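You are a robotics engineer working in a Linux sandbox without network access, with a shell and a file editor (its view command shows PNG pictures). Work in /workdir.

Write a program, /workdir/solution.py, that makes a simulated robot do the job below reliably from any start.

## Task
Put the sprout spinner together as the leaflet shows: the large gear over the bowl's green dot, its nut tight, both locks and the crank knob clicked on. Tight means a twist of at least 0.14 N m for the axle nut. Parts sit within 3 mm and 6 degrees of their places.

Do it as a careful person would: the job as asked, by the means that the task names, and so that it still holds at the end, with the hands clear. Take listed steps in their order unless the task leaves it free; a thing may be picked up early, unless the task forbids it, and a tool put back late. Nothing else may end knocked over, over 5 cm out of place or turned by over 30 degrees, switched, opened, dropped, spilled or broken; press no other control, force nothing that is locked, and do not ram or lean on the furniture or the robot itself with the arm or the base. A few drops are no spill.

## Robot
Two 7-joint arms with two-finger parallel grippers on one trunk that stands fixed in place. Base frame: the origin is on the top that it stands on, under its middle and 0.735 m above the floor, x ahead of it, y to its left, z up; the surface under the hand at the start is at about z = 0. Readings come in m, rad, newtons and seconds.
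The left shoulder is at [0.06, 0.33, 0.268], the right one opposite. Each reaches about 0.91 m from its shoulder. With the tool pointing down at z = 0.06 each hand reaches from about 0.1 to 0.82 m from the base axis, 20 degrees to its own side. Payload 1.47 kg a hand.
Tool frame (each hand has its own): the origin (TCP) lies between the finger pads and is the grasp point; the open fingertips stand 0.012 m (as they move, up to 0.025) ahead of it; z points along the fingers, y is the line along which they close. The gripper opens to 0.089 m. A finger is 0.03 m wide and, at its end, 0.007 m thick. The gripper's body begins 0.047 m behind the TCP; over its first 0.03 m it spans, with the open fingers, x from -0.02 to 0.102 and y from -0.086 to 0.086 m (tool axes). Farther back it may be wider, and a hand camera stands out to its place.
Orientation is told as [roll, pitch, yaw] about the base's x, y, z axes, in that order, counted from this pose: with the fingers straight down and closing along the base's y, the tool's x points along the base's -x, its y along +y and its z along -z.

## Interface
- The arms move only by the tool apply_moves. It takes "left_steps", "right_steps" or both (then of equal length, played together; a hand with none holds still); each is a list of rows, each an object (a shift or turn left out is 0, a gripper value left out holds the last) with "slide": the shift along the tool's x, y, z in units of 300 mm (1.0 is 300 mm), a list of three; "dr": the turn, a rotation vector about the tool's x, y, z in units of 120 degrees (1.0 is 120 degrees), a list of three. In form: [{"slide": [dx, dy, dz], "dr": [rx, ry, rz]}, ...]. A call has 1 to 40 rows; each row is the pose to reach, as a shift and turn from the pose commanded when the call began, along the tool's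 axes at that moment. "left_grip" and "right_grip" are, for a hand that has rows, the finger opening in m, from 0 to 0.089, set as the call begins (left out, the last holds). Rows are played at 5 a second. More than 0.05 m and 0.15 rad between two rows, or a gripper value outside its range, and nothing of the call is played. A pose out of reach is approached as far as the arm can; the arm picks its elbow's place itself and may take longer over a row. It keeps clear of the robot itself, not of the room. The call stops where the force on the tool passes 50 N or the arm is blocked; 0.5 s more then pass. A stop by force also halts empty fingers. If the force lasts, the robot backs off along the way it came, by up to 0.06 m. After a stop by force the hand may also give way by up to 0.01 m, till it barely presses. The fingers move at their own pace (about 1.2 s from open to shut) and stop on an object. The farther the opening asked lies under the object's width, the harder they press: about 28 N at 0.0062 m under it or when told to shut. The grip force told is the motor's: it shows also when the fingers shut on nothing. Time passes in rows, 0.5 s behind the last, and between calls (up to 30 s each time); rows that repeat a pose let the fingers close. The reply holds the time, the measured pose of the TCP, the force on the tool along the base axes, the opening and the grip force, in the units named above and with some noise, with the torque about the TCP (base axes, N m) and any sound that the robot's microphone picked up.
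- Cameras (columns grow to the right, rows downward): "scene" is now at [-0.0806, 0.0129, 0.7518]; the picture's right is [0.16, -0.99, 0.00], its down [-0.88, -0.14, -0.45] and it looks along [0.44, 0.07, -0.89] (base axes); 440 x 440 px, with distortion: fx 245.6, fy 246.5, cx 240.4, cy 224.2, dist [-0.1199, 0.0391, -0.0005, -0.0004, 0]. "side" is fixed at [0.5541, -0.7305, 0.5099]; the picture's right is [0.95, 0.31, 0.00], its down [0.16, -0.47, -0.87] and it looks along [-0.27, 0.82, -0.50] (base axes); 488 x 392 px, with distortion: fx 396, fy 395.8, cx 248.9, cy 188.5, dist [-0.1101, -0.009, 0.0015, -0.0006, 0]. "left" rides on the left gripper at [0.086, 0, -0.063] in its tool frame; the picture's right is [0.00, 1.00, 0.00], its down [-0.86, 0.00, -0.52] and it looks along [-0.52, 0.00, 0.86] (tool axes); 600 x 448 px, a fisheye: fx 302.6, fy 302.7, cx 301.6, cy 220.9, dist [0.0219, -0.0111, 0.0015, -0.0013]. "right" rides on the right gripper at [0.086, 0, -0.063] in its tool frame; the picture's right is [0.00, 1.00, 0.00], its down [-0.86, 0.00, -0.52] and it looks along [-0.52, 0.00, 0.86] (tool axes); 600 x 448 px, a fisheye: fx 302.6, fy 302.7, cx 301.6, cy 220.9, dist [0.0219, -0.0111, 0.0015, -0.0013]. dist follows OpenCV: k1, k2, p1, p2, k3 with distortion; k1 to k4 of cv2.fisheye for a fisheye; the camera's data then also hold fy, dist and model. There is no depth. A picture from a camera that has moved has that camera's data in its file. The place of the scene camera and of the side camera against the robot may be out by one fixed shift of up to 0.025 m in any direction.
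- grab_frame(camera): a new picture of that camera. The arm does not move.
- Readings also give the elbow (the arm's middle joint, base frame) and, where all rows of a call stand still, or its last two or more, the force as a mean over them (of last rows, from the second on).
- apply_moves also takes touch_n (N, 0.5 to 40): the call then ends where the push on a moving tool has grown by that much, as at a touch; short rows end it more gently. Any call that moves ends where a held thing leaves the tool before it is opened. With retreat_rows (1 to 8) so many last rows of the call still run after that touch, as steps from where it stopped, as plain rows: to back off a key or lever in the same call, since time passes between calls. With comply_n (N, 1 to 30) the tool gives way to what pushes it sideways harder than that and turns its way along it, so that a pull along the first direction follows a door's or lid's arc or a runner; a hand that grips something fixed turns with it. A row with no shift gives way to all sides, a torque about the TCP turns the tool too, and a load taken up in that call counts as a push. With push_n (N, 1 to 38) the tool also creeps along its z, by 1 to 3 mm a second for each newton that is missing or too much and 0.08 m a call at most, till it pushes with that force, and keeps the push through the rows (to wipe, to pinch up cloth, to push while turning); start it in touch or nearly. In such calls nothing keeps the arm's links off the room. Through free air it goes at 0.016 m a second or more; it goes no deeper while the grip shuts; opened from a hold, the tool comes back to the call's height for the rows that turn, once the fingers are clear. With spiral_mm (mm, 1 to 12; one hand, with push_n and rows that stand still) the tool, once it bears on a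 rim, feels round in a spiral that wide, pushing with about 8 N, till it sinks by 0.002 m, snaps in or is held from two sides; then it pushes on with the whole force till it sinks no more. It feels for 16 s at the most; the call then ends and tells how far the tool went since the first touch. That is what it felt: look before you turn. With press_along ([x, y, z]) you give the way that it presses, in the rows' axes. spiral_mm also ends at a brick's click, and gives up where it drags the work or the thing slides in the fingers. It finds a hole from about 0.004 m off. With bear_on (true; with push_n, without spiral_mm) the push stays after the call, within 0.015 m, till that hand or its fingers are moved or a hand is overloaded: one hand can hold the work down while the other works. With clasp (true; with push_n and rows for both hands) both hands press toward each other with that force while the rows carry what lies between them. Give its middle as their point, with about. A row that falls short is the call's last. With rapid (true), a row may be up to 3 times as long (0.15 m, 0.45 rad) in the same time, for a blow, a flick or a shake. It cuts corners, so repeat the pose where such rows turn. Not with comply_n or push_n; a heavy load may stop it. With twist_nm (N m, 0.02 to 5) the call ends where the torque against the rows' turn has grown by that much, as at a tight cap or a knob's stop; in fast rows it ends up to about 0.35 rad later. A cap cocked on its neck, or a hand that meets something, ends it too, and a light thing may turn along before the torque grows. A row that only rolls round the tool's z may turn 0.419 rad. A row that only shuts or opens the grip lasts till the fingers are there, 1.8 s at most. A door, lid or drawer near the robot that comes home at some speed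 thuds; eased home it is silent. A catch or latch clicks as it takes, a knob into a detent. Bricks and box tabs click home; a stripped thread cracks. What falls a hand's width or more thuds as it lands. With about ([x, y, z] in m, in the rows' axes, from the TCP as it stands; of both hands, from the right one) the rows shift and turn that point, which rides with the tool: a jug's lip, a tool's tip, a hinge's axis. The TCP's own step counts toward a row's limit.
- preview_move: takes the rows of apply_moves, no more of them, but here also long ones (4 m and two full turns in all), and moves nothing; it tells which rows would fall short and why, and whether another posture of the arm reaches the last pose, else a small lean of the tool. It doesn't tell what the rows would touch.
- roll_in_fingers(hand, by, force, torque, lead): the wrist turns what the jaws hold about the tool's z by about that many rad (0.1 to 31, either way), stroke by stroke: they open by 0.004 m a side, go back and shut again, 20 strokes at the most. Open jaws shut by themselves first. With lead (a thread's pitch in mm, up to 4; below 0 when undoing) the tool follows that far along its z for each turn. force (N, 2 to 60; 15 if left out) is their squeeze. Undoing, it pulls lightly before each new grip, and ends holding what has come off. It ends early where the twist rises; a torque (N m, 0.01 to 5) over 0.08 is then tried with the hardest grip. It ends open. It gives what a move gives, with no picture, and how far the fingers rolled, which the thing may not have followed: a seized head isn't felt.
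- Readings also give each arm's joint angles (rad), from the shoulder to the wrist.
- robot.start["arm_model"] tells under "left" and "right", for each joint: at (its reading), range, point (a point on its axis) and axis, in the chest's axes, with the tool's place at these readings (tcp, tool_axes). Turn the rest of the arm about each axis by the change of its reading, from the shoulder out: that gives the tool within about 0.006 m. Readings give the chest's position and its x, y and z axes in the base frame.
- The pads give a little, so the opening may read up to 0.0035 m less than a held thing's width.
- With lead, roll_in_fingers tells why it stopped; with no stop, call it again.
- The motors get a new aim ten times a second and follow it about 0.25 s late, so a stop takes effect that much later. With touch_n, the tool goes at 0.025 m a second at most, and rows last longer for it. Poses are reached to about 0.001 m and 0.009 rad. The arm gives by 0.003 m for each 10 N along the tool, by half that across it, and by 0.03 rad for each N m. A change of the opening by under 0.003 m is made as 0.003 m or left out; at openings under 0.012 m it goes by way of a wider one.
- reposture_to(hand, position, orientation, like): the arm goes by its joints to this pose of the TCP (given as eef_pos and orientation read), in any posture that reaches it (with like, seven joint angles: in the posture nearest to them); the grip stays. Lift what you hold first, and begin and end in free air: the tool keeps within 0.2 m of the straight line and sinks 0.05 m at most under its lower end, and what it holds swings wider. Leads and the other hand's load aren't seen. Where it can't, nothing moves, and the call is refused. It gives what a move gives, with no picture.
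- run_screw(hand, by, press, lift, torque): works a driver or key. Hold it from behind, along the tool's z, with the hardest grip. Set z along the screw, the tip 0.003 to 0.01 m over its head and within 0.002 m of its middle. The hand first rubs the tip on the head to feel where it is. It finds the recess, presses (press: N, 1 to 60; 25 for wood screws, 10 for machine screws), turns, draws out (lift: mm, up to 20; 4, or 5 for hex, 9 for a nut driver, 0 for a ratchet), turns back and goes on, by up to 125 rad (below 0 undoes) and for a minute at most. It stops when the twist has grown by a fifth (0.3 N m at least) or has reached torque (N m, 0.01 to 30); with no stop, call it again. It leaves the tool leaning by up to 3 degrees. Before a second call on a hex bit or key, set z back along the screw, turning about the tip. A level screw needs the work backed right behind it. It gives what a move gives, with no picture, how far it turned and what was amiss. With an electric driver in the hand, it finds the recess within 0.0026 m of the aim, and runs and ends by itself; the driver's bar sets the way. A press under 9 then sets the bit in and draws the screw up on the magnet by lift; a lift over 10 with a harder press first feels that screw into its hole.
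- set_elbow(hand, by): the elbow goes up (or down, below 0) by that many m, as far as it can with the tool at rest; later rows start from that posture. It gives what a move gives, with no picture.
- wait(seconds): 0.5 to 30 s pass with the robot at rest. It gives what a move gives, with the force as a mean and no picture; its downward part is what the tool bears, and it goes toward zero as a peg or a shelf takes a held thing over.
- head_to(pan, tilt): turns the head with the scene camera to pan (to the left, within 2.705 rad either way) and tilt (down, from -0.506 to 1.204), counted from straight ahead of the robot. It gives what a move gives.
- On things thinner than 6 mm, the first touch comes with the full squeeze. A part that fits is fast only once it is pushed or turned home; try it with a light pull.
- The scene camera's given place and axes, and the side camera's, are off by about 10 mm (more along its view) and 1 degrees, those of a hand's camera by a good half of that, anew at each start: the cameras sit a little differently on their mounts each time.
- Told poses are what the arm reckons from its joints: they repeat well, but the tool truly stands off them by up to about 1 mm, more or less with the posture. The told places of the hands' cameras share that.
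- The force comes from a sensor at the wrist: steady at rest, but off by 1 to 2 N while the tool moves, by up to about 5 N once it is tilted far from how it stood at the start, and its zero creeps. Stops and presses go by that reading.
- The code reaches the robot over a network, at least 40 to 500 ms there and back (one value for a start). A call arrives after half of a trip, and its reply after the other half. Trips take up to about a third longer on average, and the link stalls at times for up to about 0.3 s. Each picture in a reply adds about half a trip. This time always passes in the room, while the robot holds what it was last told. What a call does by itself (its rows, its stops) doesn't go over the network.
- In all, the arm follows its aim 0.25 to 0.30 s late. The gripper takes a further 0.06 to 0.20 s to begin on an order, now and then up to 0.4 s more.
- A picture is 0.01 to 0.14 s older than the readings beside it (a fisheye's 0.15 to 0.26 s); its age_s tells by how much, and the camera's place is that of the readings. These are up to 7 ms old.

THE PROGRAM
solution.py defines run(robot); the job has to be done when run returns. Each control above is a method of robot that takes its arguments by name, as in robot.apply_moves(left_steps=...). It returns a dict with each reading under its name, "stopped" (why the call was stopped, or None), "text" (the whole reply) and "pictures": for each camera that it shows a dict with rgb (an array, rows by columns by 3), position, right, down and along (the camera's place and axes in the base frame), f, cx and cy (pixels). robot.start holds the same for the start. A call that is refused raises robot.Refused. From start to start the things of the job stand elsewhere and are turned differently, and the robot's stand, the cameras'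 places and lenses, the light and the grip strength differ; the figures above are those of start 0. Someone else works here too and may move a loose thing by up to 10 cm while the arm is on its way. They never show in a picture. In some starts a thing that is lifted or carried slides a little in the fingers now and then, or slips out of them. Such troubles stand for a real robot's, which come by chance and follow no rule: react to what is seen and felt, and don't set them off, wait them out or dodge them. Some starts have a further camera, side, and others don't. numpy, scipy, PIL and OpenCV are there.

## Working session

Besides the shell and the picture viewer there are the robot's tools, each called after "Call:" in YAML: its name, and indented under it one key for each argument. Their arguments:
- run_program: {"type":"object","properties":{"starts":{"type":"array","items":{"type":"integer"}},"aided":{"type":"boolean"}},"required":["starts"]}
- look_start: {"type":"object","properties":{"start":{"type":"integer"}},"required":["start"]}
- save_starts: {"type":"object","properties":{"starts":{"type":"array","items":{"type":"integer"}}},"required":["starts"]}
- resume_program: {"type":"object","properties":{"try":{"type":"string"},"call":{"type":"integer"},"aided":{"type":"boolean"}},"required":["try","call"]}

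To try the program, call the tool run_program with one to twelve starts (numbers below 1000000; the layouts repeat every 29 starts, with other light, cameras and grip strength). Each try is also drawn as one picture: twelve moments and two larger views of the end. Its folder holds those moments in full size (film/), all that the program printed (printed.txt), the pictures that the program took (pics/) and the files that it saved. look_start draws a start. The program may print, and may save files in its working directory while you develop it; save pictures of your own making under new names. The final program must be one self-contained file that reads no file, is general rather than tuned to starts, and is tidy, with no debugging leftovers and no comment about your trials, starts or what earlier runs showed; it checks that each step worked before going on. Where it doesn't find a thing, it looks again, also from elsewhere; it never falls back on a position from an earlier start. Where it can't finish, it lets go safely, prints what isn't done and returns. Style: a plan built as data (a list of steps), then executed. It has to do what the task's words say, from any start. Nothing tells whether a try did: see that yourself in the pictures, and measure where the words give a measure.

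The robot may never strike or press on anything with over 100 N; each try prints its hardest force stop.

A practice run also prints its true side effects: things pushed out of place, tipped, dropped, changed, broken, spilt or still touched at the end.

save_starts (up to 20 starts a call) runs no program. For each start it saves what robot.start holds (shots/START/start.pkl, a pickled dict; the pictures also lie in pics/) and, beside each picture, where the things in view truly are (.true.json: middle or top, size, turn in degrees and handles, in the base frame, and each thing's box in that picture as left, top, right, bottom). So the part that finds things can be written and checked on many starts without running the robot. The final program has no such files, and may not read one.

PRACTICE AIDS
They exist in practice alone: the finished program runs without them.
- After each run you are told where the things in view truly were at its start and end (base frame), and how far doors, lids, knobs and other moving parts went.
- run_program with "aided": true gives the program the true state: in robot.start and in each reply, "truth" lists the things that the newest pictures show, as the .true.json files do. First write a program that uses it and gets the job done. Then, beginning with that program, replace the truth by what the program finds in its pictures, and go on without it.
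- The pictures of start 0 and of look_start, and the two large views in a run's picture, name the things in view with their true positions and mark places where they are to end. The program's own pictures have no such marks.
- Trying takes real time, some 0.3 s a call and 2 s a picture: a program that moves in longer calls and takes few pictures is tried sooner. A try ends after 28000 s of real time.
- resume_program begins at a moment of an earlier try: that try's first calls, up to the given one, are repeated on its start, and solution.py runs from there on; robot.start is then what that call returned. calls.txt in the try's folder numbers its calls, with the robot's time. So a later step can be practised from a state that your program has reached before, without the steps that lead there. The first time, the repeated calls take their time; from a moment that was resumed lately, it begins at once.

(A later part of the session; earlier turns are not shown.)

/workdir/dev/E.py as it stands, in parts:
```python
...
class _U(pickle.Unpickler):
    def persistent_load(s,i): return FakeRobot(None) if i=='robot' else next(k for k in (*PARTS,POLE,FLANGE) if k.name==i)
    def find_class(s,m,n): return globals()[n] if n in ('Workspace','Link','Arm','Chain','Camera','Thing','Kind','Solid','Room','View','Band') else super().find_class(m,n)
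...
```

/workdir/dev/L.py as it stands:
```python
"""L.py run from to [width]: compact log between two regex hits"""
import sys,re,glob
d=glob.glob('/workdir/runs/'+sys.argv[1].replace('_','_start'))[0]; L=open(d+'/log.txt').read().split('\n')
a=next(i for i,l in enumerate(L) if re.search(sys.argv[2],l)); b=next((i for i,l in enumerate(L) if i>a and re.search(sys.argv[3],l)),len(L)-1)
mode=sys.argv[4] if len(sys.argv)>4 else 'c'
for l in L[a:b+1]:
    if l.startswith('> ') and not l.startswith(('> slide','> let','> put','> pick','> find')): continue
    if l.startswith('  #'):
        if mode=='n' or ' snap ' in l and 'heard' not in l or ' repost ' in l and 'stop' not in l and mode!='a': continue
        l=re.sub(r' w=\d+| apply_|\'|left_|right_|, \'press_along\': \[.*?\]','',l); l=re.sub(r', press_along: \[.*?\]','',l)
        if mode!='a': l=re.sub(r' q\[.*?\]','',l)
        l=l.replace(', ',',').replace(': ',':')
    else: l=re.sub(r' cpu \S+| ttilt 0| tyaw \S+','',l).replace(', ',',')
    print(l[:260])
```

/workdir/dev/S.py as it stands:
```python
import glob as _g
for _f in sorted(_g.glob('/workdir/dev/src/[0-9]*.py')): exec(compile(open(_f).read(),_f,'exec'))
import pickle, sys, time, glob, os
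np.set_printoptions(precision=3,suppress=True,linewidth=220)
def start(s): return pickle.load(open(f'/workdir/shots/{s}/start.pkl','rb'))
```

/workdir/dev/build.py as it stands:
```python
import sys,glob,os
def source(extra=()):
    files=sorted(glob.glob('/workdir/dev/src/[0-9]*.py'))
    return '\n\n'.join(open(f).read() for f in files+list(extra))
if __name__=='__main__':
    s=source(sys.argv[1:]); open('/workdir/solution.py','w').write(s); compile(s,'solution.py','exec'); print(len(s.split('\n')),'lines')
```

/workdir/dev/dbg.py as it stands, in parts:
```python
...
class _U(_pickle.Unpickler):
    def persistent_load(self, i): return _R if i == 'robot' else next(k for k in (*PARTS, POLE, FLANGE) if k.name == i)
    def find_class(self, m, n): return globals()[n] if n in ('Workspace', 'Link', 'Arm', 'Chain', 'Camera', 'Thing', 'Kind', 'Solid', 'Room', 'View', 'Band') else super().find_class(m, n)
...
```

```bash
cd /workdir; python dev/L.py 027_28 "=== STEP 11" "=== STEP 12" c | cut -c1-220 | head -50; python dev/L.py 027_38 "=== STEP 0" "=== STEP 12" n | grep -n -B8 -A3 "no free way" | cut -c1-200 | head -50
```

```text
=== STEP 11 click the knob onto the crank pin call 385 t=858
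> find_crank_pin
   marks [0.8700000047683716,0.8999999761581421,4.28000020980835]
   refine q 0.58 seen 0.82 large gear mid[263.7,92.3,96.6] tilt 0.1 yaw 36.1 ERR[0.7,0.3,-0.9]
   marks [0.8700000047683716,0.8999999761581421,4.28000020980835]
< find_crank_pin large gear mid[263.7,92.3,96.6] tilt 0.0 yaw 36.1 ERR[0.7,0.3,-0.9]
< best_nearby q 0.46 knob mid[376.2,-49.8,9.5] tilt 90.0 yaw -149.3 ERR[-0.8,1.2,-0.5] ttilt 90
< best_nearby q 0.50 knob mid[376.7,-50.4,9.5] tilt 90.0 yaw -147.9 ERR[-0.3,0.6,-0.5] ttilt 90
< locate knob mid[376.7,-50.4,9.5] tilt 90.0 yaw -147.9 ERR[-0.3,0.6,-0.5] ttilt 90
< next_move left a75 u3 d3.5 t15 SEAT
> pick_up knob left
  #396 t=880.9 {steps:1,grip:0.031} p[373.3,-44.3,78.7] F[-0.7,-0.4,0.5] M[0.06,-0.1,-0.02] gap 31.4
  #400 t=887.7 {steps:12,touch_n:6} p[363.6,-59.8,45.3] F[-0.7,-1.2,0.8] M[0.12,-0.05,0.03] gap 31.4 stopped in row 12 (left hand):the force on the tool changed by as much as was asked; the commanded pose now lies on the
< pick_up TROUBLE the fingers met something on their way to the knob
PRINT click the knob onto the crank pin: the fingers met something on their way to the knob
> let_go left
  #401 t=888.9 {steps:1,grip:0.0434} p[364.1,-60.3,45.5] F[1.0,-2.4,0.7] M[0.12,0.05,0.02] gap 42.9
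  #402 t=892.4 {steps:14,touch_n:12} p[349.4,-68.9,108.8] F[-0.8,-0.4,0.2] M[0.06,-0.1,-0.02] gap 43.2
  #403 t=894.0 {steps:1,grip:0.0888} p[349.4,-68.9,108.0] F[-0.7,-0.6,0.2] M[0.09,-0.09,-0.02] gap 88.3
> find_crank_pin
   marks [1.1799999475479126,1.4199999570846558,5.369999885559082]
   refine q 0.49 seen 0.80 large gear mid[261.8,94.6,96.2] tilt 0.0 yaw 34.6 ERR[-0.2,0.6,-1.3]
   marks [1.1799999475479126,1.4199999570846558,5.369999885559082]
< find_crank_pin large gear mid[261.8,94.6,96.2] tilt 0.0 yaw 34.6 ERR[-0.2,0.6,-1.3]
< best_nearby q 0.58 knob mid[377.3,-50.0,9.5] tilt 90.0 yaw -149.3 ERR[0.3,1.0,-0.5] ttilt 90
< best_nearby q 0.53 knob mid[377.0,-50.1,9.5] tilt 90.0 yaw -148.9 ERR[-0.0,0.9,-0.5] ttilt 90
< locate knob mid[377.0,-50.1,9.5] tilt 90.0 yaw -148.9 ERR[-0.0,0.9,-0.5] ttilt 90
< next_move left a-60 u-9 d4.0 t30 SEAT
> pick_up knob left
  #417 t=918.7 {steps:1,grip:0.031} p[384.1,-60.0,77.4] F[-0.7,-0.3,0.3] M[0.04,-0.09,-0.04] gap 30.4
  #420 t=926.1 {steps:12,touch_n:6} p[361.8,-61.2,43.5] F[-0.5,-1.0,0.5] M[0.12,-0.03,0.04] gap 30.4
  #421 t=928.4 {steps:8,touch_n:6} p[366.1,-57.4,32.3] F[-0.6,-0.4,0.7] M[0.03,-0.03,0.0] gap 30.4
  #422 t=929.4 {steps:2} p[366.3,-57.8,32.6] F[-0.7,-0.4,-0.1] M[0.06,-0.09,-0.02] gap 30.4
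  #423 t=930.7 {steps:1,grip:0.0} p[366.3,-57.8,32.6] F[-0.6,-0.4,0.0] M[0.06,-0.07,-0.01] gap 18.9
  #424 t=933.7 {steps:12,touch_n:12} p[366.2,-58.2,82.7] F[-0.1,-0.2,0.1] M[0.02,0.01,0.01] gap 18.9
< pick_up q 0.56 seen 1.00 knob mid[377.8,-51.3,59.6] tilt 90.0 yaw -148.5 ERR[0.8,-0.3,49.6] ttilt 90
< check_hold q 0.98 seen 0.07 far 0.99 change [-0.2,0.0,0.6,-0.0,-0.0,-0.0] knob mid[282.1,109.3,177.1] tilt 0.1 yaw -115.4 ERR[0.1,0.3,-0.9]
< check_spinner True q 0.42 seen 0.22 lid mid[309.2,90.8,100.7] tilt 0.0 yaw -90.5 ERR[-0.8,-1.2,0.7]
> slide_on knob left
  #430 t=940.8 {steps:2} p[291.4,128.6,190.6] F[-0.3,-0.7,0.1] M[0.06,-0.01,-0.02] gap 18.9
  #431 t=943.5 {steps:10,touch_n:6} p[291.1,129.4,149.3] F[-0.8,-0.5,0.0] M[0.05,-0.04,0.07] gap 18.9
  #432 t=944.5 {steps:2} p[291.2,129.3,150.0] F[-0.4,-0.7,0.3] M[0.08,-0.01,0.0] gap 18.9
  #433 t=946.9 {steps:18,touch_n:3} p[291.1,129.4,145.8] F[-0.2,-0.3,1.3] M[0.08,-0.02,0.01] gap 18.9 stopped in row 8 (left hand):the force on the tool changed by as much as was asked; the commanded pose now lies on the
  #434 t=948.8 {steps:6,push_n:4.3} p[291.1,129.3,145.7] F[-0.9,-0.3,3.9] M[0.01,0.03,-0.01] gap 18.9
  #435 t=952.3 {steps:6,push_n:10.3,spiral_mm:4} p[291.0,129.5,134.1] F[-0.4,-0.1,1.6] M[0.0,0.02,0.01] gap 18.9 the left tool went since the first touch:[-0.0002,-0.0001,-0.0116] stopped in row 6 (left hand):it sank and
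  #436 t=954.1 {steps:6,push_n:4.3} p[291.3,129.6,133.9] F[-1.5,-0.2,6.8] M[-0.1,0.11,-0.02] gap 18.9
< slide_on True short -0.2 off [0.1,0.1]
  #437 t=956.2 {steps:6,push_n:14.3} p[291.6,129.6,133.5] F[-1.8,0.3,13.5] M[-0.17,0.17,-0.04] gap 18.9
  #438 t=958.0 {steps:6,push_n:18.3} p[291.6,129.8,132.4] F[-2.5,0.0,16.9] M[-0.2,0.19,-0.09] gap 18.9 heard:snap
> let_go left
30-< best_nearby q 0.60 bowl mid[292.9,-228.4,42.8] tilt 0.0 yaw 85.9 ERR[-0.1,-0.4,-0.5]
31-< locate bowl mid[292.9,-228.4,42.8] tilt 0.0 yaw 85.9 ERR[-0.1,-0.4,-0.5]
32-=== STEP 3 basket onto the centre pin call 46 t=75
33-< best_nearby q 0.61 basket mid[295.0,3.0,40.0] tilt 0.0 yaw -20.7 ERR[-2.0,-1.0,-0.0]
34-< best_nearby q 0.56 basket mid[295.7,3.6,40.0] tilt 0.0 yaw -23.0 ERR[-1.3,-0.4,-0.0]
35-< locate basket mid[295.7,3.6,40.0] tilt 0.0 yaw -23.0 ERR[-1.3,-0.4,-0.0]
36-< next_move right a7 u-1 d4.5 t8 SEAT
37-> pick_up basket right
38:< travel TROUBLE the right arm has no free way
39:< pick_up TROUBLE the right arm has no free way
40:PRINT basket onto the centre pin: the right arm has no free way
41-> let_go right
42-< best_nearby q 0.61 basket mid[296.3,4.0,40.0] tilt 0.0 yaw -19.4 ERR[-0.7,-0.0,-0.0]
43-< best_nearby q 0.60 basket mid[296.4,4.2,40.0] tilt 0.0 yaw -5.4 ERR[-0.6,0.2,-0.0]
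```

```bash
cd /workdir/dev; cp -r src src_028; (timeout 500 python t40.py 0 5 > /tmp/m0 2>&1 & timeout 500 python t40.py 6 9 > /tmp/m1 2>&1; wait); tail -n 12 /tmp/m0 /tmp/m1 | cut -c1-200; cd ..; python dev/build.py dev/rec.py dev/dbg.py; grep -n "Kind('board'" dev/*.py | head
```

```text
==> /tmp/m0 <==
0 sim 381 cpu 38 baske:l a7 u-1 d5 t8 | drive:l a-0 u0 d12 t0 | lid:l a-0 u0 d11 t0 | lock:r a-30 u10 d5 t30 | lock:l a-30 u11 d2 t30 | small:r a15 u3 d3 t15 [4s] | large:l a0 u-0 d1 t0 | nut:r a0 u-0
5 sim 362 cpu 17 baske:l a7 u-1 d5 t7 | drive:r a-38 u-0 d8 t37 | lid:r a-0 u-0 d11 t0 | lock:r a-30 u11 d2 t30 | lock:r a0 u-0 d6 t0 | small:l a0 u-5 d4 t0 | large:r a-38 u13 d1 t29 | nut:r a-0 u0 d1

==> /tmp/m1 <==
/workdir/dev/src/70_motion.py:42: UserWarning: Gimbal lock detected. Setting third angle to zero since it is not possible to uniquely determine all angles.
  reply = getattr(self.robot, control)(**arguments)
6 sim 481 cpu 49 baske:r a15 u-4 d3 t15 | drive:l a-0 u-0 d12 t0 | lid:r a-0 u0 d11 t0 | lock:r a-90 u0 d4 t5 RELAY90 [6s] | lock:r a90 u-11 d5 t0 | lock:l a-15 u-0 d2 t15 | small:l a-15 u-6 d3 t15 | 
9 sim 384 cpu 19 baske:r a8 u-1 d4 t6 | drive:l a-8 u0 d12 t7 | lid:r a0 u-0 d11 t0 | lock:r a-15 u0 d2 t15 | lock:l a30 u-11 d2 t33 | small:r a-30 u12 d3 t30 | large:r a-37 u13 d1 t28 | nut:r a-30 u-
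2520 lines
dev/E.py:28:        w.boards=[Thing(Kind('board','board',(rod(0,10,.5,core=c),)),T) for c,T in st['boards']]
dev/t101.py:3:BOARD = Kind('board', 'board', (rod(0, 10, 0.5, core=(134.5, 149.5)),))
dev/t40.py:16:    w.parts=[Thing(BYNAME[k],T) for k,T in d['parts']]; w.boards=[Thing(Kind('board','board',(rod(0,10,.5,core=c),)),T) for c,T in d['boards']]
```

```bash
cd /workdir/dev; grep -n "POLE" dbg.py E.py; sed -i 's/(\*PARTS,POLE,FLANGE)/(*PARTS,POLE,FLANGE,BOARD)/; s/(\*PARTS, POLE, FLANGE)/(*PARTS, POLE, FLANGE, BOARD)/' dbg.py E.py; grep -n "POLE" dbg.py E.py; cd ..; python dev/build.py dev/rec.py dev/dbg.py
```

```text
dbg.py:80:    def persistent_load(self, i): return _R if i == 'robot' else next(k for k in (*PARTS, POLE, FLANGE) if k.name == i)
E.py:39:    def persistent_load(s,i): return FakeRobot(None) if i=='robot' else next(k for k in (*PARTS,POLE,FLANGE) if k.name==i)
dbg.py:80:    def persistent_load(self, i): return _R if i == 'robot' else next(k for k in (*PARTS, POLE, FLANGE, BOARD) if k.name == i)
E.py:39:    def persistent_load(s,i): return FakeRobot(None) if i=='robot' else next(k for k in (*PARTS,POLE,FLANGE,BOARD) if k.name==i)
2520 lines
```

Call:
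run_program:
  starts: [116,117,118,119,120,121,122,123,124,125,126,127]
  aided: true

```text
start 116: the program ran to its end; ended at 903 s after 375 calls; force stops 0; side effects: none; picture: runs/028_start116/film.png
truly, at the start (base frame, m): spinner bowl middle [0.293, 0.073, 0.052], turned -105.0 degrees; spinner basket middle [0.29, 0.355, 0.04], turned 76.0 degrees; drive disc middle [0.438, 0.525, 0.033], turned -84.0 degrees; spinner lid middle [0.385, -0.193, 0.024], turned -92.0 degrees; small gear middle [0.304, 0.23, 0.01], turned 129.0 degrees; large gear middle [0.198, -0.144, 0.021], turned -102.0 degrees; lid lock middle [0.165, 0.459, 0.01], turned -115.0 degrees; lid lock middle [0.212, -0.284, 0.02], turned 116.0 degrees; axle nut middle [0.326, -0.377, 0.013], turned -43.0 degrees; black crank knob middle [0.208, -0.236, 0.02], turned -7.0 degrees; sprout spinner leaflet middle [0.615, 0.069, 0.133], turned -91.0 degrees; spinner parts board middle [0.34, 0.4, 0.005], turned -90.0 degrees; spinner parts board middle [0.325, -0.211, 0.005], turned -92.0 degrees
truly, at the end (base frame, m): spinner bowl middle [0.293, 0.073, 0.052], turned -104.0 degrees; spinner basket middle [0.293, 0.073, 0.04], turned 24.0 degrees; drive disc middle [0.293, 0.073, 0.087], turned 135.0 degrees; spinner lid middle [0.293, 0.073, 0.1], turned -104.0 degrees; small gear middle [0.293, 0.073, 0.1], turned -104.0 degrees; large gear middle [0.247, 0.085, 0.101], turned -116.0 degrees; lid lock middle [0.315, 0.162, 0.101], turned 167.0 degrees; lid lock middle [0.271, -0.016, 0.101], turned 138.0 degrees; axle nut middle [0.247, 0.085, 0.118], turned -7.0 degrees; black crank knob middle [0.235, 0.062, 0.12], turned -82.0 degrees; spinner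 parts board middle [0.325, -0.211, 0.005], turned -92.0 degrees; napkin middle [0.281, -0.494, 0.022], its own corners [[0.389, -0.496, 0.006], [0.291, -0.458, 0.001], [0.171, -0.468, 0.001], [0.261, -0.552, 0.001]], 16% lying open
The spinner is put together.

start 117: the program ran to its end; ended at 853 s after 348 calls; force stops 0; side effects: none; picture: runs/028_start117/film.png
truly, at the start (base frame, m): spinner bowl middle [0.292, -0.126, 0.052], turned -89.0 degrees; spinner basket middle [0.222, 0.097, 0.04], turned -12.0 degrees; drive disc middle [0.463, 0.287, 0.033], turned -40.0 degrees; spinner lid middle [0.489, -0.428, 0.024], turned -171.0 degrees; small gear middle [0.336, 0.05, 0.01], turned -148.0 degrees; large gear middle [0.236, -0.296, 0.021], turned 68.0 degrees; lid lock middle [0.346, 0.299, 0.02], turned -11.0 degrees; lid lock middle [0.296, -0.586, 0.01], turned 60.0 degrees; axle nut middle [0.22, -0.383, 0.023], turned 100.0 degrees; black crank knob middle [0.283, -0.414, 0.02], turned 147.0 degrees; spinner parts board middle [0.344, 0.2, 0.005], turned -90.0 degrees; sprout spinner leaflet middle [0.619, -0.103, 0.133], turned -93.0 degrees
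truly, at the end (base frame, m): spinner bowl middle [0.292, -0.127, 0.052], turned -93.0 degrees; spinner basket middle [0.292, -0.128, 0.04], turned -48.0 degrees; drive disc middle [0.292, -0.127, 0.087], turned -69.0 degrees; spinner lid middle [0.292, -0.128, 0.1], turned -93.0 degrees; small gear middle [0.292, -0.127, 0.1], turned 111.0 degrees; large gear middle [0.244, -0.125, 0.101], turned 103.0 degrees; lid lock middle [0.297, -0.035, 0.101], turned -98.0 degrees; lid lock middle [0.286, -0.219, 0.101], turned 166.0 degrees; axle nut middle [0.244, -0.125, 0.118], turned 106.0 degrees; black crank knob middle [0.238, -0.1, 0.12], turned 77.0 degrees; spinner parts board middle [0.344, 0.2, 0.005], turned -90.0 degrees
The spinner is put together.

start 118: the program ran to its end; ended at 1079 s after 471 calls; force stops 0; side effects: none; picture: runs/028_start118/film.png
truly, at the start (base frame, m): spinner bowl middle [0.312, 0.093, 0.052], turned -83.0 degrees; spinner basket middle [0.237, 0.348, 0.04], turned -101.0 degrees; drive disc middle [0.427, 0.496, 0.033], turned -34.0 degrees; spinner lid middle [0.376, -0.166, 0.024], turned -73.0 degrees; small gear middle [0.464, 0.192, 0.01], turned 134.0 degrees; large gear middle [0.163, -0.153, 0.016], turned -76.0 degrees; lid lock middle [0.167, 0.2, 0.01], turned -51.0 degrees; lid lock middle [0.172, -0.255, 0.01], turned -120.0 degrees; axle nut middle [0.385, -0.404, 0.013], turned 62.0 degrees; black crank knob middle [0.46, -0.011, 0.01], turned -151.0 degrees; sprout spinner leaflet middle [0.618, 0.117, 0.133], turned -87.0 degrees; spinner parts board middle [0.312, 0.395, 0.005], turned -101.0 degrees; spinner parts board middle [0.34, -0.22, 0.005], turned -90.0 degrees
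truly, at the end (base frame, m): spinner bowl middle [0.31, 0.094, 0.052], turned -83.0 degrees; spinner basket middle [0.311, 0.094, 0.04], turned -141.0 degrees; drive disc middle [0.311, 0.094, 0.087], turned -24.0 degrees; spinner lid middle [0.31, 0.094, 0.1], turned -83.0 degrees; small gear middle [0.31, 0.094, 0.1], turned 154.0 degrees; large gear middle [0.263, 0.088, 0.101], turned -90.0 degrees; lid lock middle [0.321, 0.002, 0.101], turned -18.0 degrees; lid lock middle [0.3, 0.185, 0.101], turned -141.0 degrees; axle nut middle [0.263, 0.088, 0.118], turned -6.0 degrees; black crank knob middle [0.263, 0.062, 0.12], turned -64.0 degrees
click the knob onto the crank pin: no arm gets to where it is needed
The spinner is put together.

start 119: the program ran to its end; ended at 1062 s after 470 calls; force stops 0; side effects: none; picture: runs/028_start119/film.png
truly, at the start (base frame, m): spinner bowl middle [0.348, -0.209, 0.052], turned -74.0 degrees; spinner basket middle [0.197, 0.078, 0.04], turned 69.0 degrees; drive disc middle [0.378, 0.291, 0.032], turned -101.0 degrees; spinner lid middle [0.427, -0.571, 0.024], turned -8.0 degrees; small gear middle [0.149, 0.209, 0.017], turned 42.0 degrees; large gear middle [0.205, -0.404, 0.019], turned 151.0 degrees; lid lock middle [0.485, 0.13, 0.01], turned -48.0 degrees; lid lock middle [0.275, -0.712, 0.01], turned 65.0 degrees; axle nut middle [0.19, -0.296, 0.013], turned -47.0 degrees; black crank knob middle [0.19, -0.556, 0.019], turned -41.0 degrees; spinner parts board middle [0.32, 0.137, 0.005], turned -81.0 degrees; sprout spinner leaflet middle [0.61, -0.232, 0.133], turned -87.0 degrees
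truly, at the end (base frame, m): spinner bowl middle [0.265, -0.154, 0.052], turned -75.0 degrees; spinner basket middle [0.265, -0.154, 0.04], turned 177.0 degrees; drive disc middle [0.265, -0.154, 0.087], turned -138.0 degrees; spinner lid middle [0.265, -0.154, 0.1], turned -74.0 degrees; small gear middle [0.265, -0.154, 0.1], turned 103.0 degrees; large gear middle [0.218, -0.166, 0.101], turned -178.0 degrees; lid lock middle [0.289, -0.242, 0.101], turned -150.0 degrees; lid lock middle [0.241, -0.065, 0.101], turned 57.0 degrees; axle nut middle [0.218, -0.166, 0.118], turned 34.0 degrees; black crank knob middle [0.192, -0.167, 0.12], turned -171.0 degrees; spinner parts board middle [0.32, 0.137, 0.005], turned -81.0 degrees
calibrate the hand cameras: the bowl is lost: the left camera does not show it where it was
click the first lock on: the fingers met something on their way to the lock
take the hands clear: the robot finds no way for the right arm
The spinner is put together.

start 120: the program ran to its end; ended at 938 s after 369 calls; force stops 0; side effects: none; picture: runs/028_start120/film.png
truly, at the start (base frame, m): spinner bowl middle [0.294, -0.213, 0.052], turned -86.0 degrees; spinner basket middle [0.22, 0.033, 0.04], turned 180.0 degrees; drive disc middle [0.215, 0.229, 0.03], turned -75.0 degrees; spinner lid middle [0.421, -0.586, 0.024], turned -62.0 degrees; small gear middle [0.444, -0.011, 0.02], turned -109.0 degrees; large gear middle [0.143, -0.463, 0.016], turned -109.0 degrees; lid lock middle [0.368, 0.032, 0.02], turned 28.0 degrees; lid lock middle [0.209, -0.589, 0.02], turned -103.0 degrees; axle nut middle [0.461, -0.328, 0.013], turned -105.0 degrees; black crank knob middle [0.344, -0.412, 0.019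], turned -135.0 degrees; spinner parts board middle [0.323, 0.074, 0.005], turned -88.0 degrees; sprout spinner leaflet middle [0.622, -0.194, 0.133], turned -93.0 degrees
truly, at the end (base frame, m): spinner bowl middle [0.293, -0.213, 0.052], turned -87.0 degrees; spinner basket middle [0.293, -0.213, 0.04], turned 39.0 degrees; drive disc middle [0.293, -0.213, 0.087], turned -44.0 degrees; spinner lid middle [0.293, -0.213, 0.1], turned -87.0 degrees; small gear middle [0.293, -0.213, 0.1], turned -164.0 degrees; large gear middle [0.245, -0.216, 0.101], turned -126.0 degrees; lid lock middle [0.289, -0.121, 0.101], turned 62.0 degrees; lid lock middle [0.298, -0.305, 0.101], turned -58.0 degrees; axle nut middle [0.245, -0.216, 0.118], turned -109.0 degrees; black crank knob middle [0.23, -0.237, 0.12], turned -68.0 degrees; sprout spinner leaflet middle [0.622, -0.194, 0.133], turned -93.0 degrees; spinner parts board middle [0.323, 0.074, 0.005], turned -88.0 degrees
The spinner is put together.

start 121: the program ran to its end; ended at 929 s after 397 calls; force stops 0; side effects: none; picture: runs/028_start121/film.png
truly, at the start (base frame, m): spinner bowl middle [0.341, -0.171, 0.052], turned -86.0 degrees; spinner basket middle [0.451, 0.204, 0.04], turned -58.0 degrees; drive disc middle [0.201, 0.233, 0.033], turned -108.0 degrees; spinner lid middle [0.4, -0.5, 0.024], turned -90.0 degrees; small gear middle [0.441, 0.022, 0.02], turned -107.0 degrees; large gear middle [0.162, -0.433, 0.016], turned 152.0 degrees; lid lock middle [0.156, -0.006, 0.01], turned 154.0 degrees; lid lock middle [0.249, -0.699, 0.01], turned -16.0 degrees; axle nut middle [0.442, -0.321, 0.013], turned 69.0 degrees; black crank knob middle [0.318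, -0.35, 0.01], turned 167.0 degrees; spinner parts board middle [0.338, 0.116, 0.005], turned -92.0 degrees; sprout spinner leaflet middle [0.617, -0.186, 0.133], turned -91.0 degrees
truly, at the end (base frame, m): spinner bowl middle [0.321, -0.219, 0.052], turned -89.0 degrees; spinner basket middle [0.321, -0.219, 0.04], turned 116.0 degrees; drive disc middle [0.321, -0.219, 0.087], turned -33.0 degrees; spinner lid middle [0.321, -0.219, 0.1], turned -88.0 degrees; small gear middle [0.321, -0.219, 0.1], turned 149.0 degrees; large gear middle [0.273, -0.22, 0.101], turned 122.0 degrees; lid lock middle [0.323, -0.311, 0.101], turned -116.0 degrees; lid lock middle [0.319, -0.127, 0.101], turned -25.0 degrees; axle nut middle [0.273, -0.22, 0.118], turned 136.0 degrees; black crank knob middle [0.259, -0.198, 0.12], turned 95.0 degrees; sprout spinner leaflet middle [0.617, -0.186, 0.133], turned -91.0 degrees; spinner parts board middle [0.338, 0.116, 0.005], turned -92.0 degrees
calibrate the hand cameras: the bowl is lost: the left camera does not show it where it was
The spinner is put together.

start 122: the program ran to its end; ended at 1084 s after 524 calls; force stops 0; side effects: none; picture: runs/028_start122/film.png
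truly, at the start (base frame, m): spinner bowl middle [0.34, -0.023, 0.052], turned -123.0 degrees; spinner basket middle [0.188, 0.22, 0.04], turned 176.0 degrees; drive disc middle [0.453, 0.335, 0.033], turned 92.0 degrees; spinner lid middle [0.438, -0.354, 0.024], turned 168.0 degrees; small gear middle [0.225, 0.458, 0.01], turned 98.0 degrees; large gear middle [0.24, -0.23, 0.021], turned -93.0 degrees; lid lock middle [0.179, 0.122, 0.01], turned -176.0 degrees; lid lock middle [0.155, -0.21, 0.009], turned -93.0 degrees; axle nut middle [0.321, -0.508, 0.013], turned 27.0 degrees; black crank knob middle [0.151, -0.388, 0.013], turned 136.0 degrees; spinner parts board middle [0.33, 0.294, 0.005], turned -89.0 degrees; sprout spinner leaflet middle [0.624, -0.007, 0.133], turned -91.0 degrees; spinner parts board middle [0.32, -0.32, 0.005], turned -93.0 degrees
truly, at the end (base frame, m): spinner bowl middle [0.34, -0.023, 0.052], turned -122.0 degrees; spinner basket middle [0.34, -0.023, 0.04], turned -129.0 degrees; drive disc middle [0.34, -0.023, 0.087], turned 63.0 degrees; spinner lid middle [0.34, -0.023, 0.1], turned -122.0 degrees; small gear middle [0.34, -0.023, 0.1], turned -116.0 degrees; large gear middle [0.299, 0.003, 0.101], turned -9.0 degrees; lid lock middle [0.39, 0.055, 0.101], turned -158.0 degrees; lid lock middle [0.291, -0.1, 0.101], turned -67.0 degrees; axle nut middle [0.299, 0.003, 0.118], turned 95.0 degrees; black crank knob middle [0.325, -0.001, 0.12], turned 3.0 degrees; napkin middle [0.282, -0.594, 0.022], its own corners [[0.389, -0.596, 0.006], [0.291, -0.558, 0.001], [0.171, -0.568, 0.001], [0.261, -0.652, 0.001]], 16% lying open; spinner parts board middle [0.33, 0.294, 0.005], turned -89.0 degrees
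large gear onto the axle: the large gear slipped out of the fingers
The spinner is put together.

start 123: the program ran to its end; ended at 863 s after 386 calls; force stops 0; side effects: none; picture: runs/028_start123/film.png
truly, at the start (base frame, m): spinner bowl middle [0.346, -0.099, 0.052], turned -75.0 degrees; spinner basket middle [0.164, 0.156, 0.037], turned 6.0 degrees; drive disc middle [0.451, 0.232, 0.033], turned -12.0 degrees; spinner lid middle [0.45, -0.429, 0.024], turned 8.0 degrees; small gear middle [0.373, 0.056, 0.015], turned 57.0 degrees; large gear middle [0.154, -0.562, 0.018], turned 31.0 degrees; lid lock middle [0.222, 0.257, 0.02], turned 178.0 degrees; lid lock middle [0.224, -0.41, 0.02], turned 174.0 degrees; axle nut middle [0.415, -0.261, 0.013], turned 135.0 degrees; black crank knob middle [0.157, -0.241, 0.01], turned -85.0 degrees; spinner parts board middle [0.34, 0.2, 0.005], turned -90.0 degrees; sprout spinner leaflet middle [0.622, -0.081, 0.133], turned -93.0 degrees; spinner parts board middle [0.304, -0.45, 0.005], turned -81.0 degrees
truly, at the end (base frame, m): spinner bowl middle [0.264, -0.104, 0.052], turned -89.0 degrees; spinner basket middle [0.264, -0.105, 0.04], turned 3.0 degrees; drive disc middle [0.264, -0.104, 0.087], turned 53.0 degrees; spinner lid middle [0.264, -0.104, 0.1], turned -88.0 degrees; small gear middle [0.264, -0.105, 0.1], turned 49.0 degrees; large gear middle [0.216, -0.106, 0.101], turned 83.0 degrees; lid lock middle [0.261, -0.012, 0.101], turned 164.0 degrees; lid lock middle [0.266, -0.196, 0.101], turned -147.0 degrees; axle nut middle [0.216, -0.106, 0.118], turned 95.0 degrees; black crank knob middle [0.219, -0.08, 0.12], turned 85.0 degrees; sprout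 spinner leaflet middle [0.622, -0.081, 0.133], turned -93.0 degrees; spinner parts board middle [0.34, 0.2, 0.005], turned -90.0 degrees
calibrate the hand cameras: the bowl is lost: the left camera does not show it where it was
The spinner is put together.

start 124: the program ran to its end; ended at 791 s after 360 calls; force stops 0; side effects: none; picture: runs/028_start124/film.png
truly, at the start (base frame, m): spinner bowl middle [0.323, -0.214, 0.052], turned -74.0 degrees; spinner basket middle [0.264, 0.005, 0.04], turned 165.0 degrees; drive disc middle [0.387, 0.193, 0.033], turned -166.0 degrees; spinner lid middle [0.437, -0.591, 0.024], turned -35.0 degrees; small gear middle [0.271, 0.184, 0.02], turned 125.0 degrees; large gear middle [0.112, -0.468, 0.016], turned -78.0 degrees; lid lock middle [0.238, 0.264, 0.01], turned 135.0 degrees; lid lock middle [0.337, -0.431, 0.02], turned 89.0 degrees; axle nut middle [0.169, -0.534, 0.023], turned 155.0 degrees; black crank knob middle [0.285, -0.455, 0.019], turned -96.0 degrees; spinner parts board middle [0.323, 0.081, 0.005], turned -90.0 degrees; sprout spinner leaflet middle [0.614, -0.221, 0.133], turned -91.0 degrees
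truly, at the end (base frame, m): spinner bowl middle [0.32, -0.217, 0.052], turned -72.0 degrees; spinner basket middle [0.32, -0.217, 0.04], turned 34.0 degrees; drive disc middle [0.32, -0.217, 0.087], turned 152.0 degrees; spinner lid middle [0.32, -0.216, 0.1], turned -71.0 degrees; small gear middle [0.32, -0.217, 0.1], turned 35.0 degrees; large gear middle [0.274, -0.232, 0.101], turned 30.0 degrees; lid lock middle [0.291, -0.129, 0.101], turned 112.0 degrees; lid lock middle [0.349, -0.304, 0.101], turned 115.0 degrees; axle nut middle [0.274, -0.232, 0.118], turned -35.0 degrees; black crank knob middle [0.297, -0.219, 0.12], turned 88.0 degrees; sprout spinner leaflet middle [0.614, -0.221, 0.133], turned -91.0 degrees; spinner parts board middle [0.323, 0.081, 0.005], turned -90.0 degrees
The spinner is put together.

start 125: the program ran to its end; ended at 1027 s after 445 calls; force stops 0; side effects: none; picture: runs/028_start125/film.png
truly, at the start (base frame, m): spinner bowl middle [0.293, -0.228, 0.052], turned -94.0 degrees; spinner basket middle [0.297, 0.004, 0.04], turned -55.0 degrees; drive disc middle [0.457, 0.2, 0.033], turned -167.0 degrees; spinner lid middle [0.4, -0.5, 0.024], turned -90.0 degrees; small gear middle [0.157, 0.028, 0.01], turned -23.0 degrees; large gear middle [0.177, -0.398, 0.018], turned -162.0 degrees; lid lock middle [0.222, 0.252, 0.01], turned -117.0 degrees; lid lock middle [0.32, -0.644, 0.02], turned -70.0 degrees; axle nut middle [0.162, -0.496, 0.013], turned -17.0 degrees; black crank knob middle [0.227, -0.632, 0.019], turned 109.0 degrees; napkin middle [0.282, -0.794, 0.022], its own corners [[0.389, -0.796, 0.006], [0.292, -0.758, 0.001], [0.171, -0.768, 0.001], [0.261, -0.852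, 0.001]], 16% lying open; spinner parts board middle [0.34, 0.1, 0.005], turned -90.0 degrees; spinner parts board middle [0.34, -0.52, 0.005], turned -90.0 degrees; sprout spinner leaflet middle [0.623, -0.218, 0.133], turned -90.0 degrees
truly, at the end (base frame, m): spinner bowl middle [0.293, -0.228, 0.052], turned -95.0 degrees; spinner basket middle [0.293, -0.228, 0.04], turned 142.0 degrees; drive disc middle [0.293, -0.228, 0.087], turned 161.0 degrees; spinner lid middle [0.293, -0.228, 0.1], turned -95.0 degrees; small gear middle [0.293, -0.228, 0.1], turned -79.0 degrees; large gear middle [0.245, -0.224, 0.101], turned -100.0 degrees; lid lock middle [0.301, -0.136, 0.101], turned -94.0 degrees; lid lock middle [0.285, -0.32, 0.101], turned -45.0 degrees; axle nut middle [0.245, -0.224, 0.118], turned 120.0 degrees; black crank knob middle [0.24, -0.249, 0.12], turned -74.0 degrees; sprout spinner leaflet middle [0.623, -0.218, 0.133], turned -90.0 degrees; spinner parts board middle [0.34, 0.1, 0.005], turned -90.0 degrees
basket onto the centre pin: the right arm has no free way
large gear onto the axle: the large gear slipped out of the fingers
The spinner is put together.

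start 126: the program ran to its end; ended at 1093 s after 432 calls; force stops 0; side effects: none; picture: runs/028_start126/film.png
truly, at the start (base frame, m): spinner bowl middle [0.293, -0.086, 0.052], turned -81.0 degrees; spinner basket middle [0.231, 0.174, 0.04], turned 10.0 degrees; drive disc middle [0.494, 0.206, 0.031], turned 22.0 degrees; spinner lid middle [0.403, -0.391, 0.024], turned -85.0 degrees; small gear middle [0.185, 0.346, 0.01], turned -20.0 degrees; large gear middle [0.158, -0.481, 0.017], turned 104.0 degrees; lid lock middle [0.277, 0.374, 0.01], turned 73.0 degrees; lid lock middle [0.222, -0.248, 0.01], turned -44.0 degrees; axle nut middle [0.158, -0.264, 0.013], turned -38.0 degrees; black crank knob middle [0.424, -0.188, 0.01], turned -134.0 degrees; sprout spinner leaflet middle [0.633, -0.145, 0.133], turned -90.0 degrees; spinner parts board middle [0.329, 0.2, 0.005], turned -88.0 degrees
truly, at the end (base frame, m): spinner bowl middle [0.291, -0.086, 0.052], turned -84.0 degrees; spinner basket middle [0.291, -0.086, 0.04], turned -47.0 degrees; drive disc middle [0.291, -0.086, 0.087], turned -85.0 degrees; spinner lid middle [0.292, -0.086, 0.1], turned -84.0 degrees; small gear middle [0.291, -0.087, 0.1], turned -82.0 degrees; large gear middle [0.244, -0.091, 0.101], turned 31.0 degrees; lid lock middle [0.281, 0.005, 0.101], turned 25.0 degrees; lid lock middle [0.302, -0.178, 0.101], turned -6.0 degrees; axle nut middle [0.244, -0.091, 0.118], turned 13.0 degrees; black crank knob middle [0.266, -0.078, 0.12], turned 55.0 degrees
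small gear onto the shaft: the fingers did not shut on the small gear as they should
large gear onto the axle: the large gear slipped out of the fingers
The spinner is put together.

start 127: the program ran to its end; ended at 885 s after 395 calls; force stops 0; side effects: none; picture: runs/028_start127/film.png
truly, at the start (base frame, m): spinner bowl middle [0.348, 0.083, 0.052], turned -98.0 degrees; spinner basket middle [0.206, 0.47, 0.04], turned 61.0 degrees; drive disc middle [0.499, 0.496, 0.032], turned -100.0 degrees; spinner lid middle [0.381, -0.166, 0.024], turned -90.0 degrees; small gear middle [0.468, 0.264, 0.015], turned 148.0 degrees; large gear middle [0.139, -0.109, 0.016], turned -88.0 degrees; lid lock middle [0.198, 0.234, 0.01], turned 105.0 degrees; lid lock middle [0.203, -0.27, 0.02], turned 111.0 degrees; axle nut middle [0.38, -0.377, 0.013], turned 84.0 degrees; black crank knob middle [0.123, -0.169, 0.01], turned 122.0 degrees; spinner parts board middle [0.344, 0.408, 0.005], turned -88.0 degrees; sprout spinner leaflet middle [0.628, 0.066, 0.133], turned -90.0 degrees; spinner parts board middle [0.32, -0.186, 0.005], turned -90.0 degrees
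truly, at the end (base frame, m): spinner bowl middle [0.348, 0.083, 0.052], turned -98.0 degrees; spinner basket middle [0.348, 0.083, 0.04], turned -18.0 degrees; drive disc middle [0.348, 0.083, 0.087], turned -135.0 degrees; spinner lid middle [0.347, 0.084, 0.1], turned -98.0 degrees; small gear middle [0.348, 0.083, 0.1], turned 165.0 degrees; large gear middle [0.3, 0.091, 0.101], turned -64.0 degrees; lid lock middle [0.334, -0.008, 0.101], turned 132.0 degrees; lid lock middle [0.361, 0.174, 0.101], turned 44.0 degrees; axle nut middle [0.3, 0.091, 0.118], turned 172.0 degrees; black crank knob middle [0.311, 0.067, 0.12], turned -123.0 degrees
The spinner is put together.
```

```bash
cd /workdir; python dev/U.py 028 | grep -E '!!|RELAY|SPIRAL' | cut -c1-420
```

```text
bask 118 76s L(-0.6 0.0 -0.0) L a-30 u11 d5.0 t30 H.57/.34(-1.9 1.6 -0.3) S.58/.62(-2.0 1.4 0.4) SPIRAL on -0.1[-0.5 0.8] I.59(-0.5 0.2 -0.6)
bask 125 89s L(-0.2 0.6 -0.0) R a7 u-1 d4.5 t8 ~ the right arm has no free way !!the right arm has no free way L(-0.3 0.8 -0.0) L a7 u-1 d4.5 t7 H.11/.57(-0.5 0.2 -0.3) S.75/.41(-0.1 -0.0 -0.7) on -0.4[-0.1 -0.7] I.52(-0.4 -0.2 -0.8)
lid 116 72s L(0.3 -0.5 0.5) L a-0 u-0 d11.0 t0 H.40/.77(0.9 0.1 1.4) S.70/.16(0.6 0.3 -0.4) SPIRAL on 0.6[1.5 0.2] I.70(0.4 -0.9 0.2)
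lid 118 76s L(-0.3 -0.1 0.5) L a-0 u0 d11.0 t0 H.38/.74(1.6 0.6 2.2) S.61/.17(-0.7 0.6 -0.3) SPIRAL on 1.8[1.8 0.6] I.68(-0.5 0.5 0.2)
lock1 116 64s L(-0.5 -0.6 -0.0) R a-30 u10 d4.5 t30 H.57/.56(-0.5 0.7 -0.3) S.48/.30(-0.7 -0.4 -0.1) SPIRAL on -0.7[0.6 1.5] snap@18
lock1 117 70s L(-0.2 -0.5 -0.0) R a0 u-0 d6.0 t0 H.64/.47(-0.4 0.0 -0.8) S.67/.61(-0.2 -0.0 -0.5) SPIRAL on -1.4[-0.1 0.4] snap@17
lock1 118 64s L(-0.5 0.1 -0.0) L a-30 u10 d4.5 t30 H.66/.07(-0.3 1.3 0.7) S.58/.76(-1.7 1.5 0.6) SPIRAL on 0.4[1.0 0.2] snap@18
lock1 119 116s L(-1.1 -0.4 0.0) R a-15 u7 d2.5 t15 !!the fingers met something on their way to the lock L(0.8 -0.5 -0.0) R a15 u-7 d2.5 t15 H.56/.50(0.5 -0.5 -0.8) S.65/.32(-0.6 -0.5 -0.2) on -0.7[0.5 0.2] snap@17
lock1 120 63s L(0.3 0.1 -0.0) R a-0 u-0 d6.0 t0 H.31/.45(-0.7 -1.2 -0.5) S.67/.72(-0.8 0.3 -0.1) SPIRAL on -0.7[0.5 -0.1] snap@18
lock1 122 124s L(-0.3 -0.6 0.0) R a120 u-6 d1.5 t30 RELAY90 H.55/.48(-0.1 -1.5 0.1) L(0.2 -0.1 -0.0) R a90 u-11 d5.5 t0 H.70/.51(-1.1 -0.7 0.3) S.68/.51(0.7 -1.1 0.3) SPIRAL-snap on -1.4[-1.1 0.4]
lock1 123 78s L(0.6 -0.1 -0.0) R a-30 u10 d4.5 t30 H.67/.44(0.2 0.1 -0.2) S.67/.63(0.3 -0.4 -0.2) SPIRAL on -1.0[-4.9 -9.6] snap@20 FIND_SPIN
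lock1 124 53s L(-1.3 -0.1 -0.0) R a-0 u0 d6.0 t0 H.36/.48(-0.0 0.4 -0.6) S.57/.96(-0.4 -1.1 -0.5) SPIRAL on -0.5[0.5 1.1] snap@18
lock1 127 65s L(-0.6 -0.0 -0.0) L a-30 u11 d2.5 t30 H.73/.26(0.4 0.0 0.4) S.55/.83(-1.4 1.0 0.1) SPIRAL-snap on -1.0[1.2 -0.9]
lock2 116 56s L(-0.1 -0.7 0.0) L a-30 u11 d2.5 t30 H.67/.55(-1.4 -0.8 -0.0) S.63/.64(-1.3 0.0 0.5) SPIRAL-snap on -1.2[-0.5 0.2]
lock2 118 62s L(-0.6 -0.3 -0.0) R a-30 u11 d2.5 t30 H.73/.61(-0.0 0.7 -0.4) S.59/.72(-0.8 0.2 0.3) SPIRAL on -0.9[-0.4 0.1] snap@17
lock2 119 65s L(-0.4 0.3 -0.0) R a-15 u-0 d2.5 t15 H.78/.19(-0.1 -0.5 -0.3) S.54/.75(0.2 -0.6 0.3) SPIRAL on -0.1[1.0 0.4] snap@14
lock2 121 72s L(-0.5 0.3 -0.0) R a-15 u0 d2.5 t15 H.70/.18(0.8 -0.4 0.4) S.68/.77(-0.6 -0.6 -0.1) SPIRAL on -0.9[1.1 0.3] snap@18
lock2 122 58s L(0.0 -0.9 -0.0) L a-15 u0 d2.5 t15 H.58/.49(0.9 -0.6 -0.3) S.62/.57(-0.2 -0.9 0.4) SPIRAL-snap on -2.2[0.8 0.8]
lock2 126 67s L(-0.6 0.2 -0.0) L a-15 u-0 d2.5 t15 H.53/.45(-0.7 1.0 -0.3) S.66/.52(-1.2 0.3 0.3) SPIRAL on -0.5[0.4 0.8] snap@18
sgear 119 124s L(-0.3 0.3 -0.5) L a60 u-12 d3.0 t39 RELAY0 H.59/.51(-1.8 -0.2 0.8) L(-0.8 0.0 -0.5) L a0 u-5 d4.0 t0 H.52/.47(-0.4 0.3 0.2) S.73/.73(0.4 0.3 -0.6) on 0.0[-0.2 -0.3] I.51(-0.1 -0.3 -0.0)
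sgear 126 112s L(0.2 0.2 -0.5) L a-30 u-1 d0.5 t30 !!the fingers did not shut on the small gear as they should L(-0.1 0.0 -0.5) L a30 u-12 d3.0 t30 H.39/.55(-0.8 0.3 1.0) S.67/.59(-0.3 0.9 -0.3) on 0.7[0.6 -0.1] I.59(-0.6 0.2 0.6)
lgear 122 97s L(-0.9 0.1 -0.5) R a-23 u12 d1.0 t22 !!the large gear slipped out of the fingers L(-0.6 -0.7 -0.5) R a-23 u12 d1.0 t22 H.22/.91(-1.0 -0.5 -1.0) S.58/.57(-0.1 -0.2 -0.2) on -0.4[0.1 0.8] I.63(-0.4 -1.1 -1.4)
lgear 125 167s L(-0.2 0.5 -0.9) L a45 u-13 d1.0 t33 H.43/.78(-1.7 0.4 -1.0) S!.00/.00(-1.3 -0.0 0.1) FIND_SPIN ~ the large gear slipped out of the fingers !!the large gear slipped out of the fingers RECOGNISE L(-1.0 3.8 -3.7) L a-15 u12 d1.5 t9 H.33/.34(-3.8 -1.6 -1.7) S.81/.37(-1.2 -1.1 0.1) SPIRAL on -0.4[-3.2 -0.6] FIND_SPIN
lgear 126 135s L(-0.2 0.4 -1.6) R a30 u-13 d1.5 t21 ~ the large gear slipped out of the fingers !!the large gear slipped out of the fingers L(-0.1 1.0 -0.5) L a0 u-0 d1.0 t0 H.54/.90(0.2 1.4 -0.7) S.62/.51(0.8 0.4 -0.1) on -0.6[-0.1 -0.8] I.63(-0.5 -0.0 -1.1)
nut 117 249s L(0.5 0.0 -0.0) R a-30 u0 d7.0 t30 RELAY0 H.54/.25(-0.3 -0.3 0.1) L(-0.0 -0.7 0.0) R a-0 u-0 d11.5 t0 H.29/.59(-0.6 0.4 -0.7) S.67/.61(-0.0 -0.6 0.3) on -0.7[-0.5 0.3]
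nut 118 330s L(-0.1 -0.0 -0.0) R a-120 u-13 d3.0 t60 RELAY115 H.56/.74(-0.7 -0.0 -0.4) L(-0.6 0.1 0.6) L a30 u7 d4.5 t35 RELAY0 H.31/.61(-0.1 0.4 -2.1) L(-1.0 0.1 -0.0) L a0 u-0 d11.5 t0 H.37/.59(0.5 0.1 0.5) S.69/.70(-0.8 -0.6 0.4) on -0.0[0.2 0.1]
nut 119 254s L(-0.3 0.0 -0.0) R a-30 u-6 d5.5 t30 RELAY0 H.34/.28(-0.4 -0.7 -0.1) L(-0.6 0.2 -0.0) L a0 u0 d11.5 t0 H.32/.60(-0.5 -0.0 0.1) S.75/.62(-1.5 0.4 0.1) on -0.4[0.1 0.0]
nut 122 265s L(-0.3 -0.6 -0.0) R a-30 u0 d7.0 t30 RELAY0 H.27/.64(1.3 -1.7 -0.4) L(0.4 -0.2 -0.0) R a0 u-0 d11.5 t0 H.37/.59(-0.5 0.1 -1.1) S.56/.59(-1.3 -1.0 0.6) on -1.4[0.6 0.3]
nut 124 215s L(-1.0 -1.0 -0.0) R a0 u0 d11.5 t0 H.32/.60(-0.9 1.2 1.2) S.67/.56(-0.4 -1.3 0.8) SPIRAL on 0.2[-3.7 -2.6] FIND_SPIN
nut 125 261s L(-0.1 0.3 -0.0) R a-30 u0 d7.0 t30 RELAY0 H.13/.49(0.3 0.5 0.4) L(0.1 -0.1 -0.0) L a-0 u-0 d11.5 t0 H.44/.57(0.1 -0.9 -0.6) S.74/.55(-0.7 0.1 -0.2) on -0.5[0.3 -0.8]
nut 126 283s L(-0.4 0.3 -0.0) R a-30 u-7 d4.5 t30 RELAY0 H.43/.42(0.0 -0.1 -0.4) L(-0.3 0.1 -0.0) R a-0 u0 d11.5 t0 H.23/.36(0.9 -1.6 0.2) S.71/.61(-1.3 0.8 -0.5) on 1.8[0.5 -0.2]
nut 127 255s L(-0.9 0.0 -0.0) R a-15 u0 d11.0 t15 RELAY0 H.36/.56(-1.0 1.2 0.1) L(-0.8 0.1 -0.0) L a0 u-0 d11.5 t0 H.43/.57(-0.7 -0.8 -0.5) S.65/.53(0.1 0.0 -0.4) on -0.7[-0.2 -0.1]
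knob 116 125s P-115.8/-116.0 L(-0.4 0.2 -0.5) R a-120 u9 d4.0 t30 RELAY90 H.30/.50(0.0 0.5 -1.8) L(0.1 -0.4 0.5) R a-45 u-9 d3.0 t45 H.74/.30(0.2 -0.0 -0.3) S.64/.33(-0.6 0.8 0.1) on -0.6[0.4 0.1] snap@18
knob 117 65s P103.4/104.0 L(0.1 -0.8 -0.5) R a60 u9 d4.0 t30 H.54/.48(0.0 -0.6 0.2) S.76/.55(-0.2 -2.1 -0.0) SPIRAL-snap on -0.9[-0.1 2.1]
knob 118 186s P-89.0/-89.0 L(-0.1 -0.0 -0.5) L a-90 u-0 d4.0 t10 H.54/.51(0.5 0.2 1.0) S!.32/.11(0.4 -1.2 0.8) FIND_SPIN !!no arm gets to where it is needed H.41/.49(0.2 -1.1 0.3) P-89.2/-89.0 L(-0.4 0.7 0.5) L a-75 u-3 d3.5 t15 H.33/.51(0.4 -0.0 0.4) S!.26/.15(0.2 3.1 0.7) FIND_SPIN H.44/.51(0.6 0.8 0.6) S!.28/.12(-1.0 0.4 0.1) on 0.7[0.3 0.3] snap@17
knob 122 180s P-9.0/-9.0 L(-2.0 -0.0 -0.8) R SPARE a150 u-13 d5.5 t53 RELAY90 H.22/.42(-0.9 -1.4 -1.5) L(-0.5 -0.5 0.5) R a90 u-0 d5.0 t0 RELAY90 H.23/.33(-0.4 0.5 0.3) L(0.5 -1.0 0.5) L a-45 u-9 d3.0 t45 H.00/.00(-0.3 -0.1 -0.7) S.68/.35(-1.5 1.5 0.2) on -0.6[1.0 -0.7] snap@14
knob 126 111s P30.9/31.0 L(0.1 1.0 -0.5) L a75 u7 d2.5 t18 H.15/.49(0.5 0.4 0.2) S!.65/.14(-1.6 -1.6 0.4) FIND_SPIN H.27/.44(-0.3 0.8 1.8) S.74/.15(-1.7 -1.8 0.4) SPIRAL on 1.2[4.4 2.4] snap@16 FIND_SPIN
end 119 5s !!the robot finds no way for the right arm
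```

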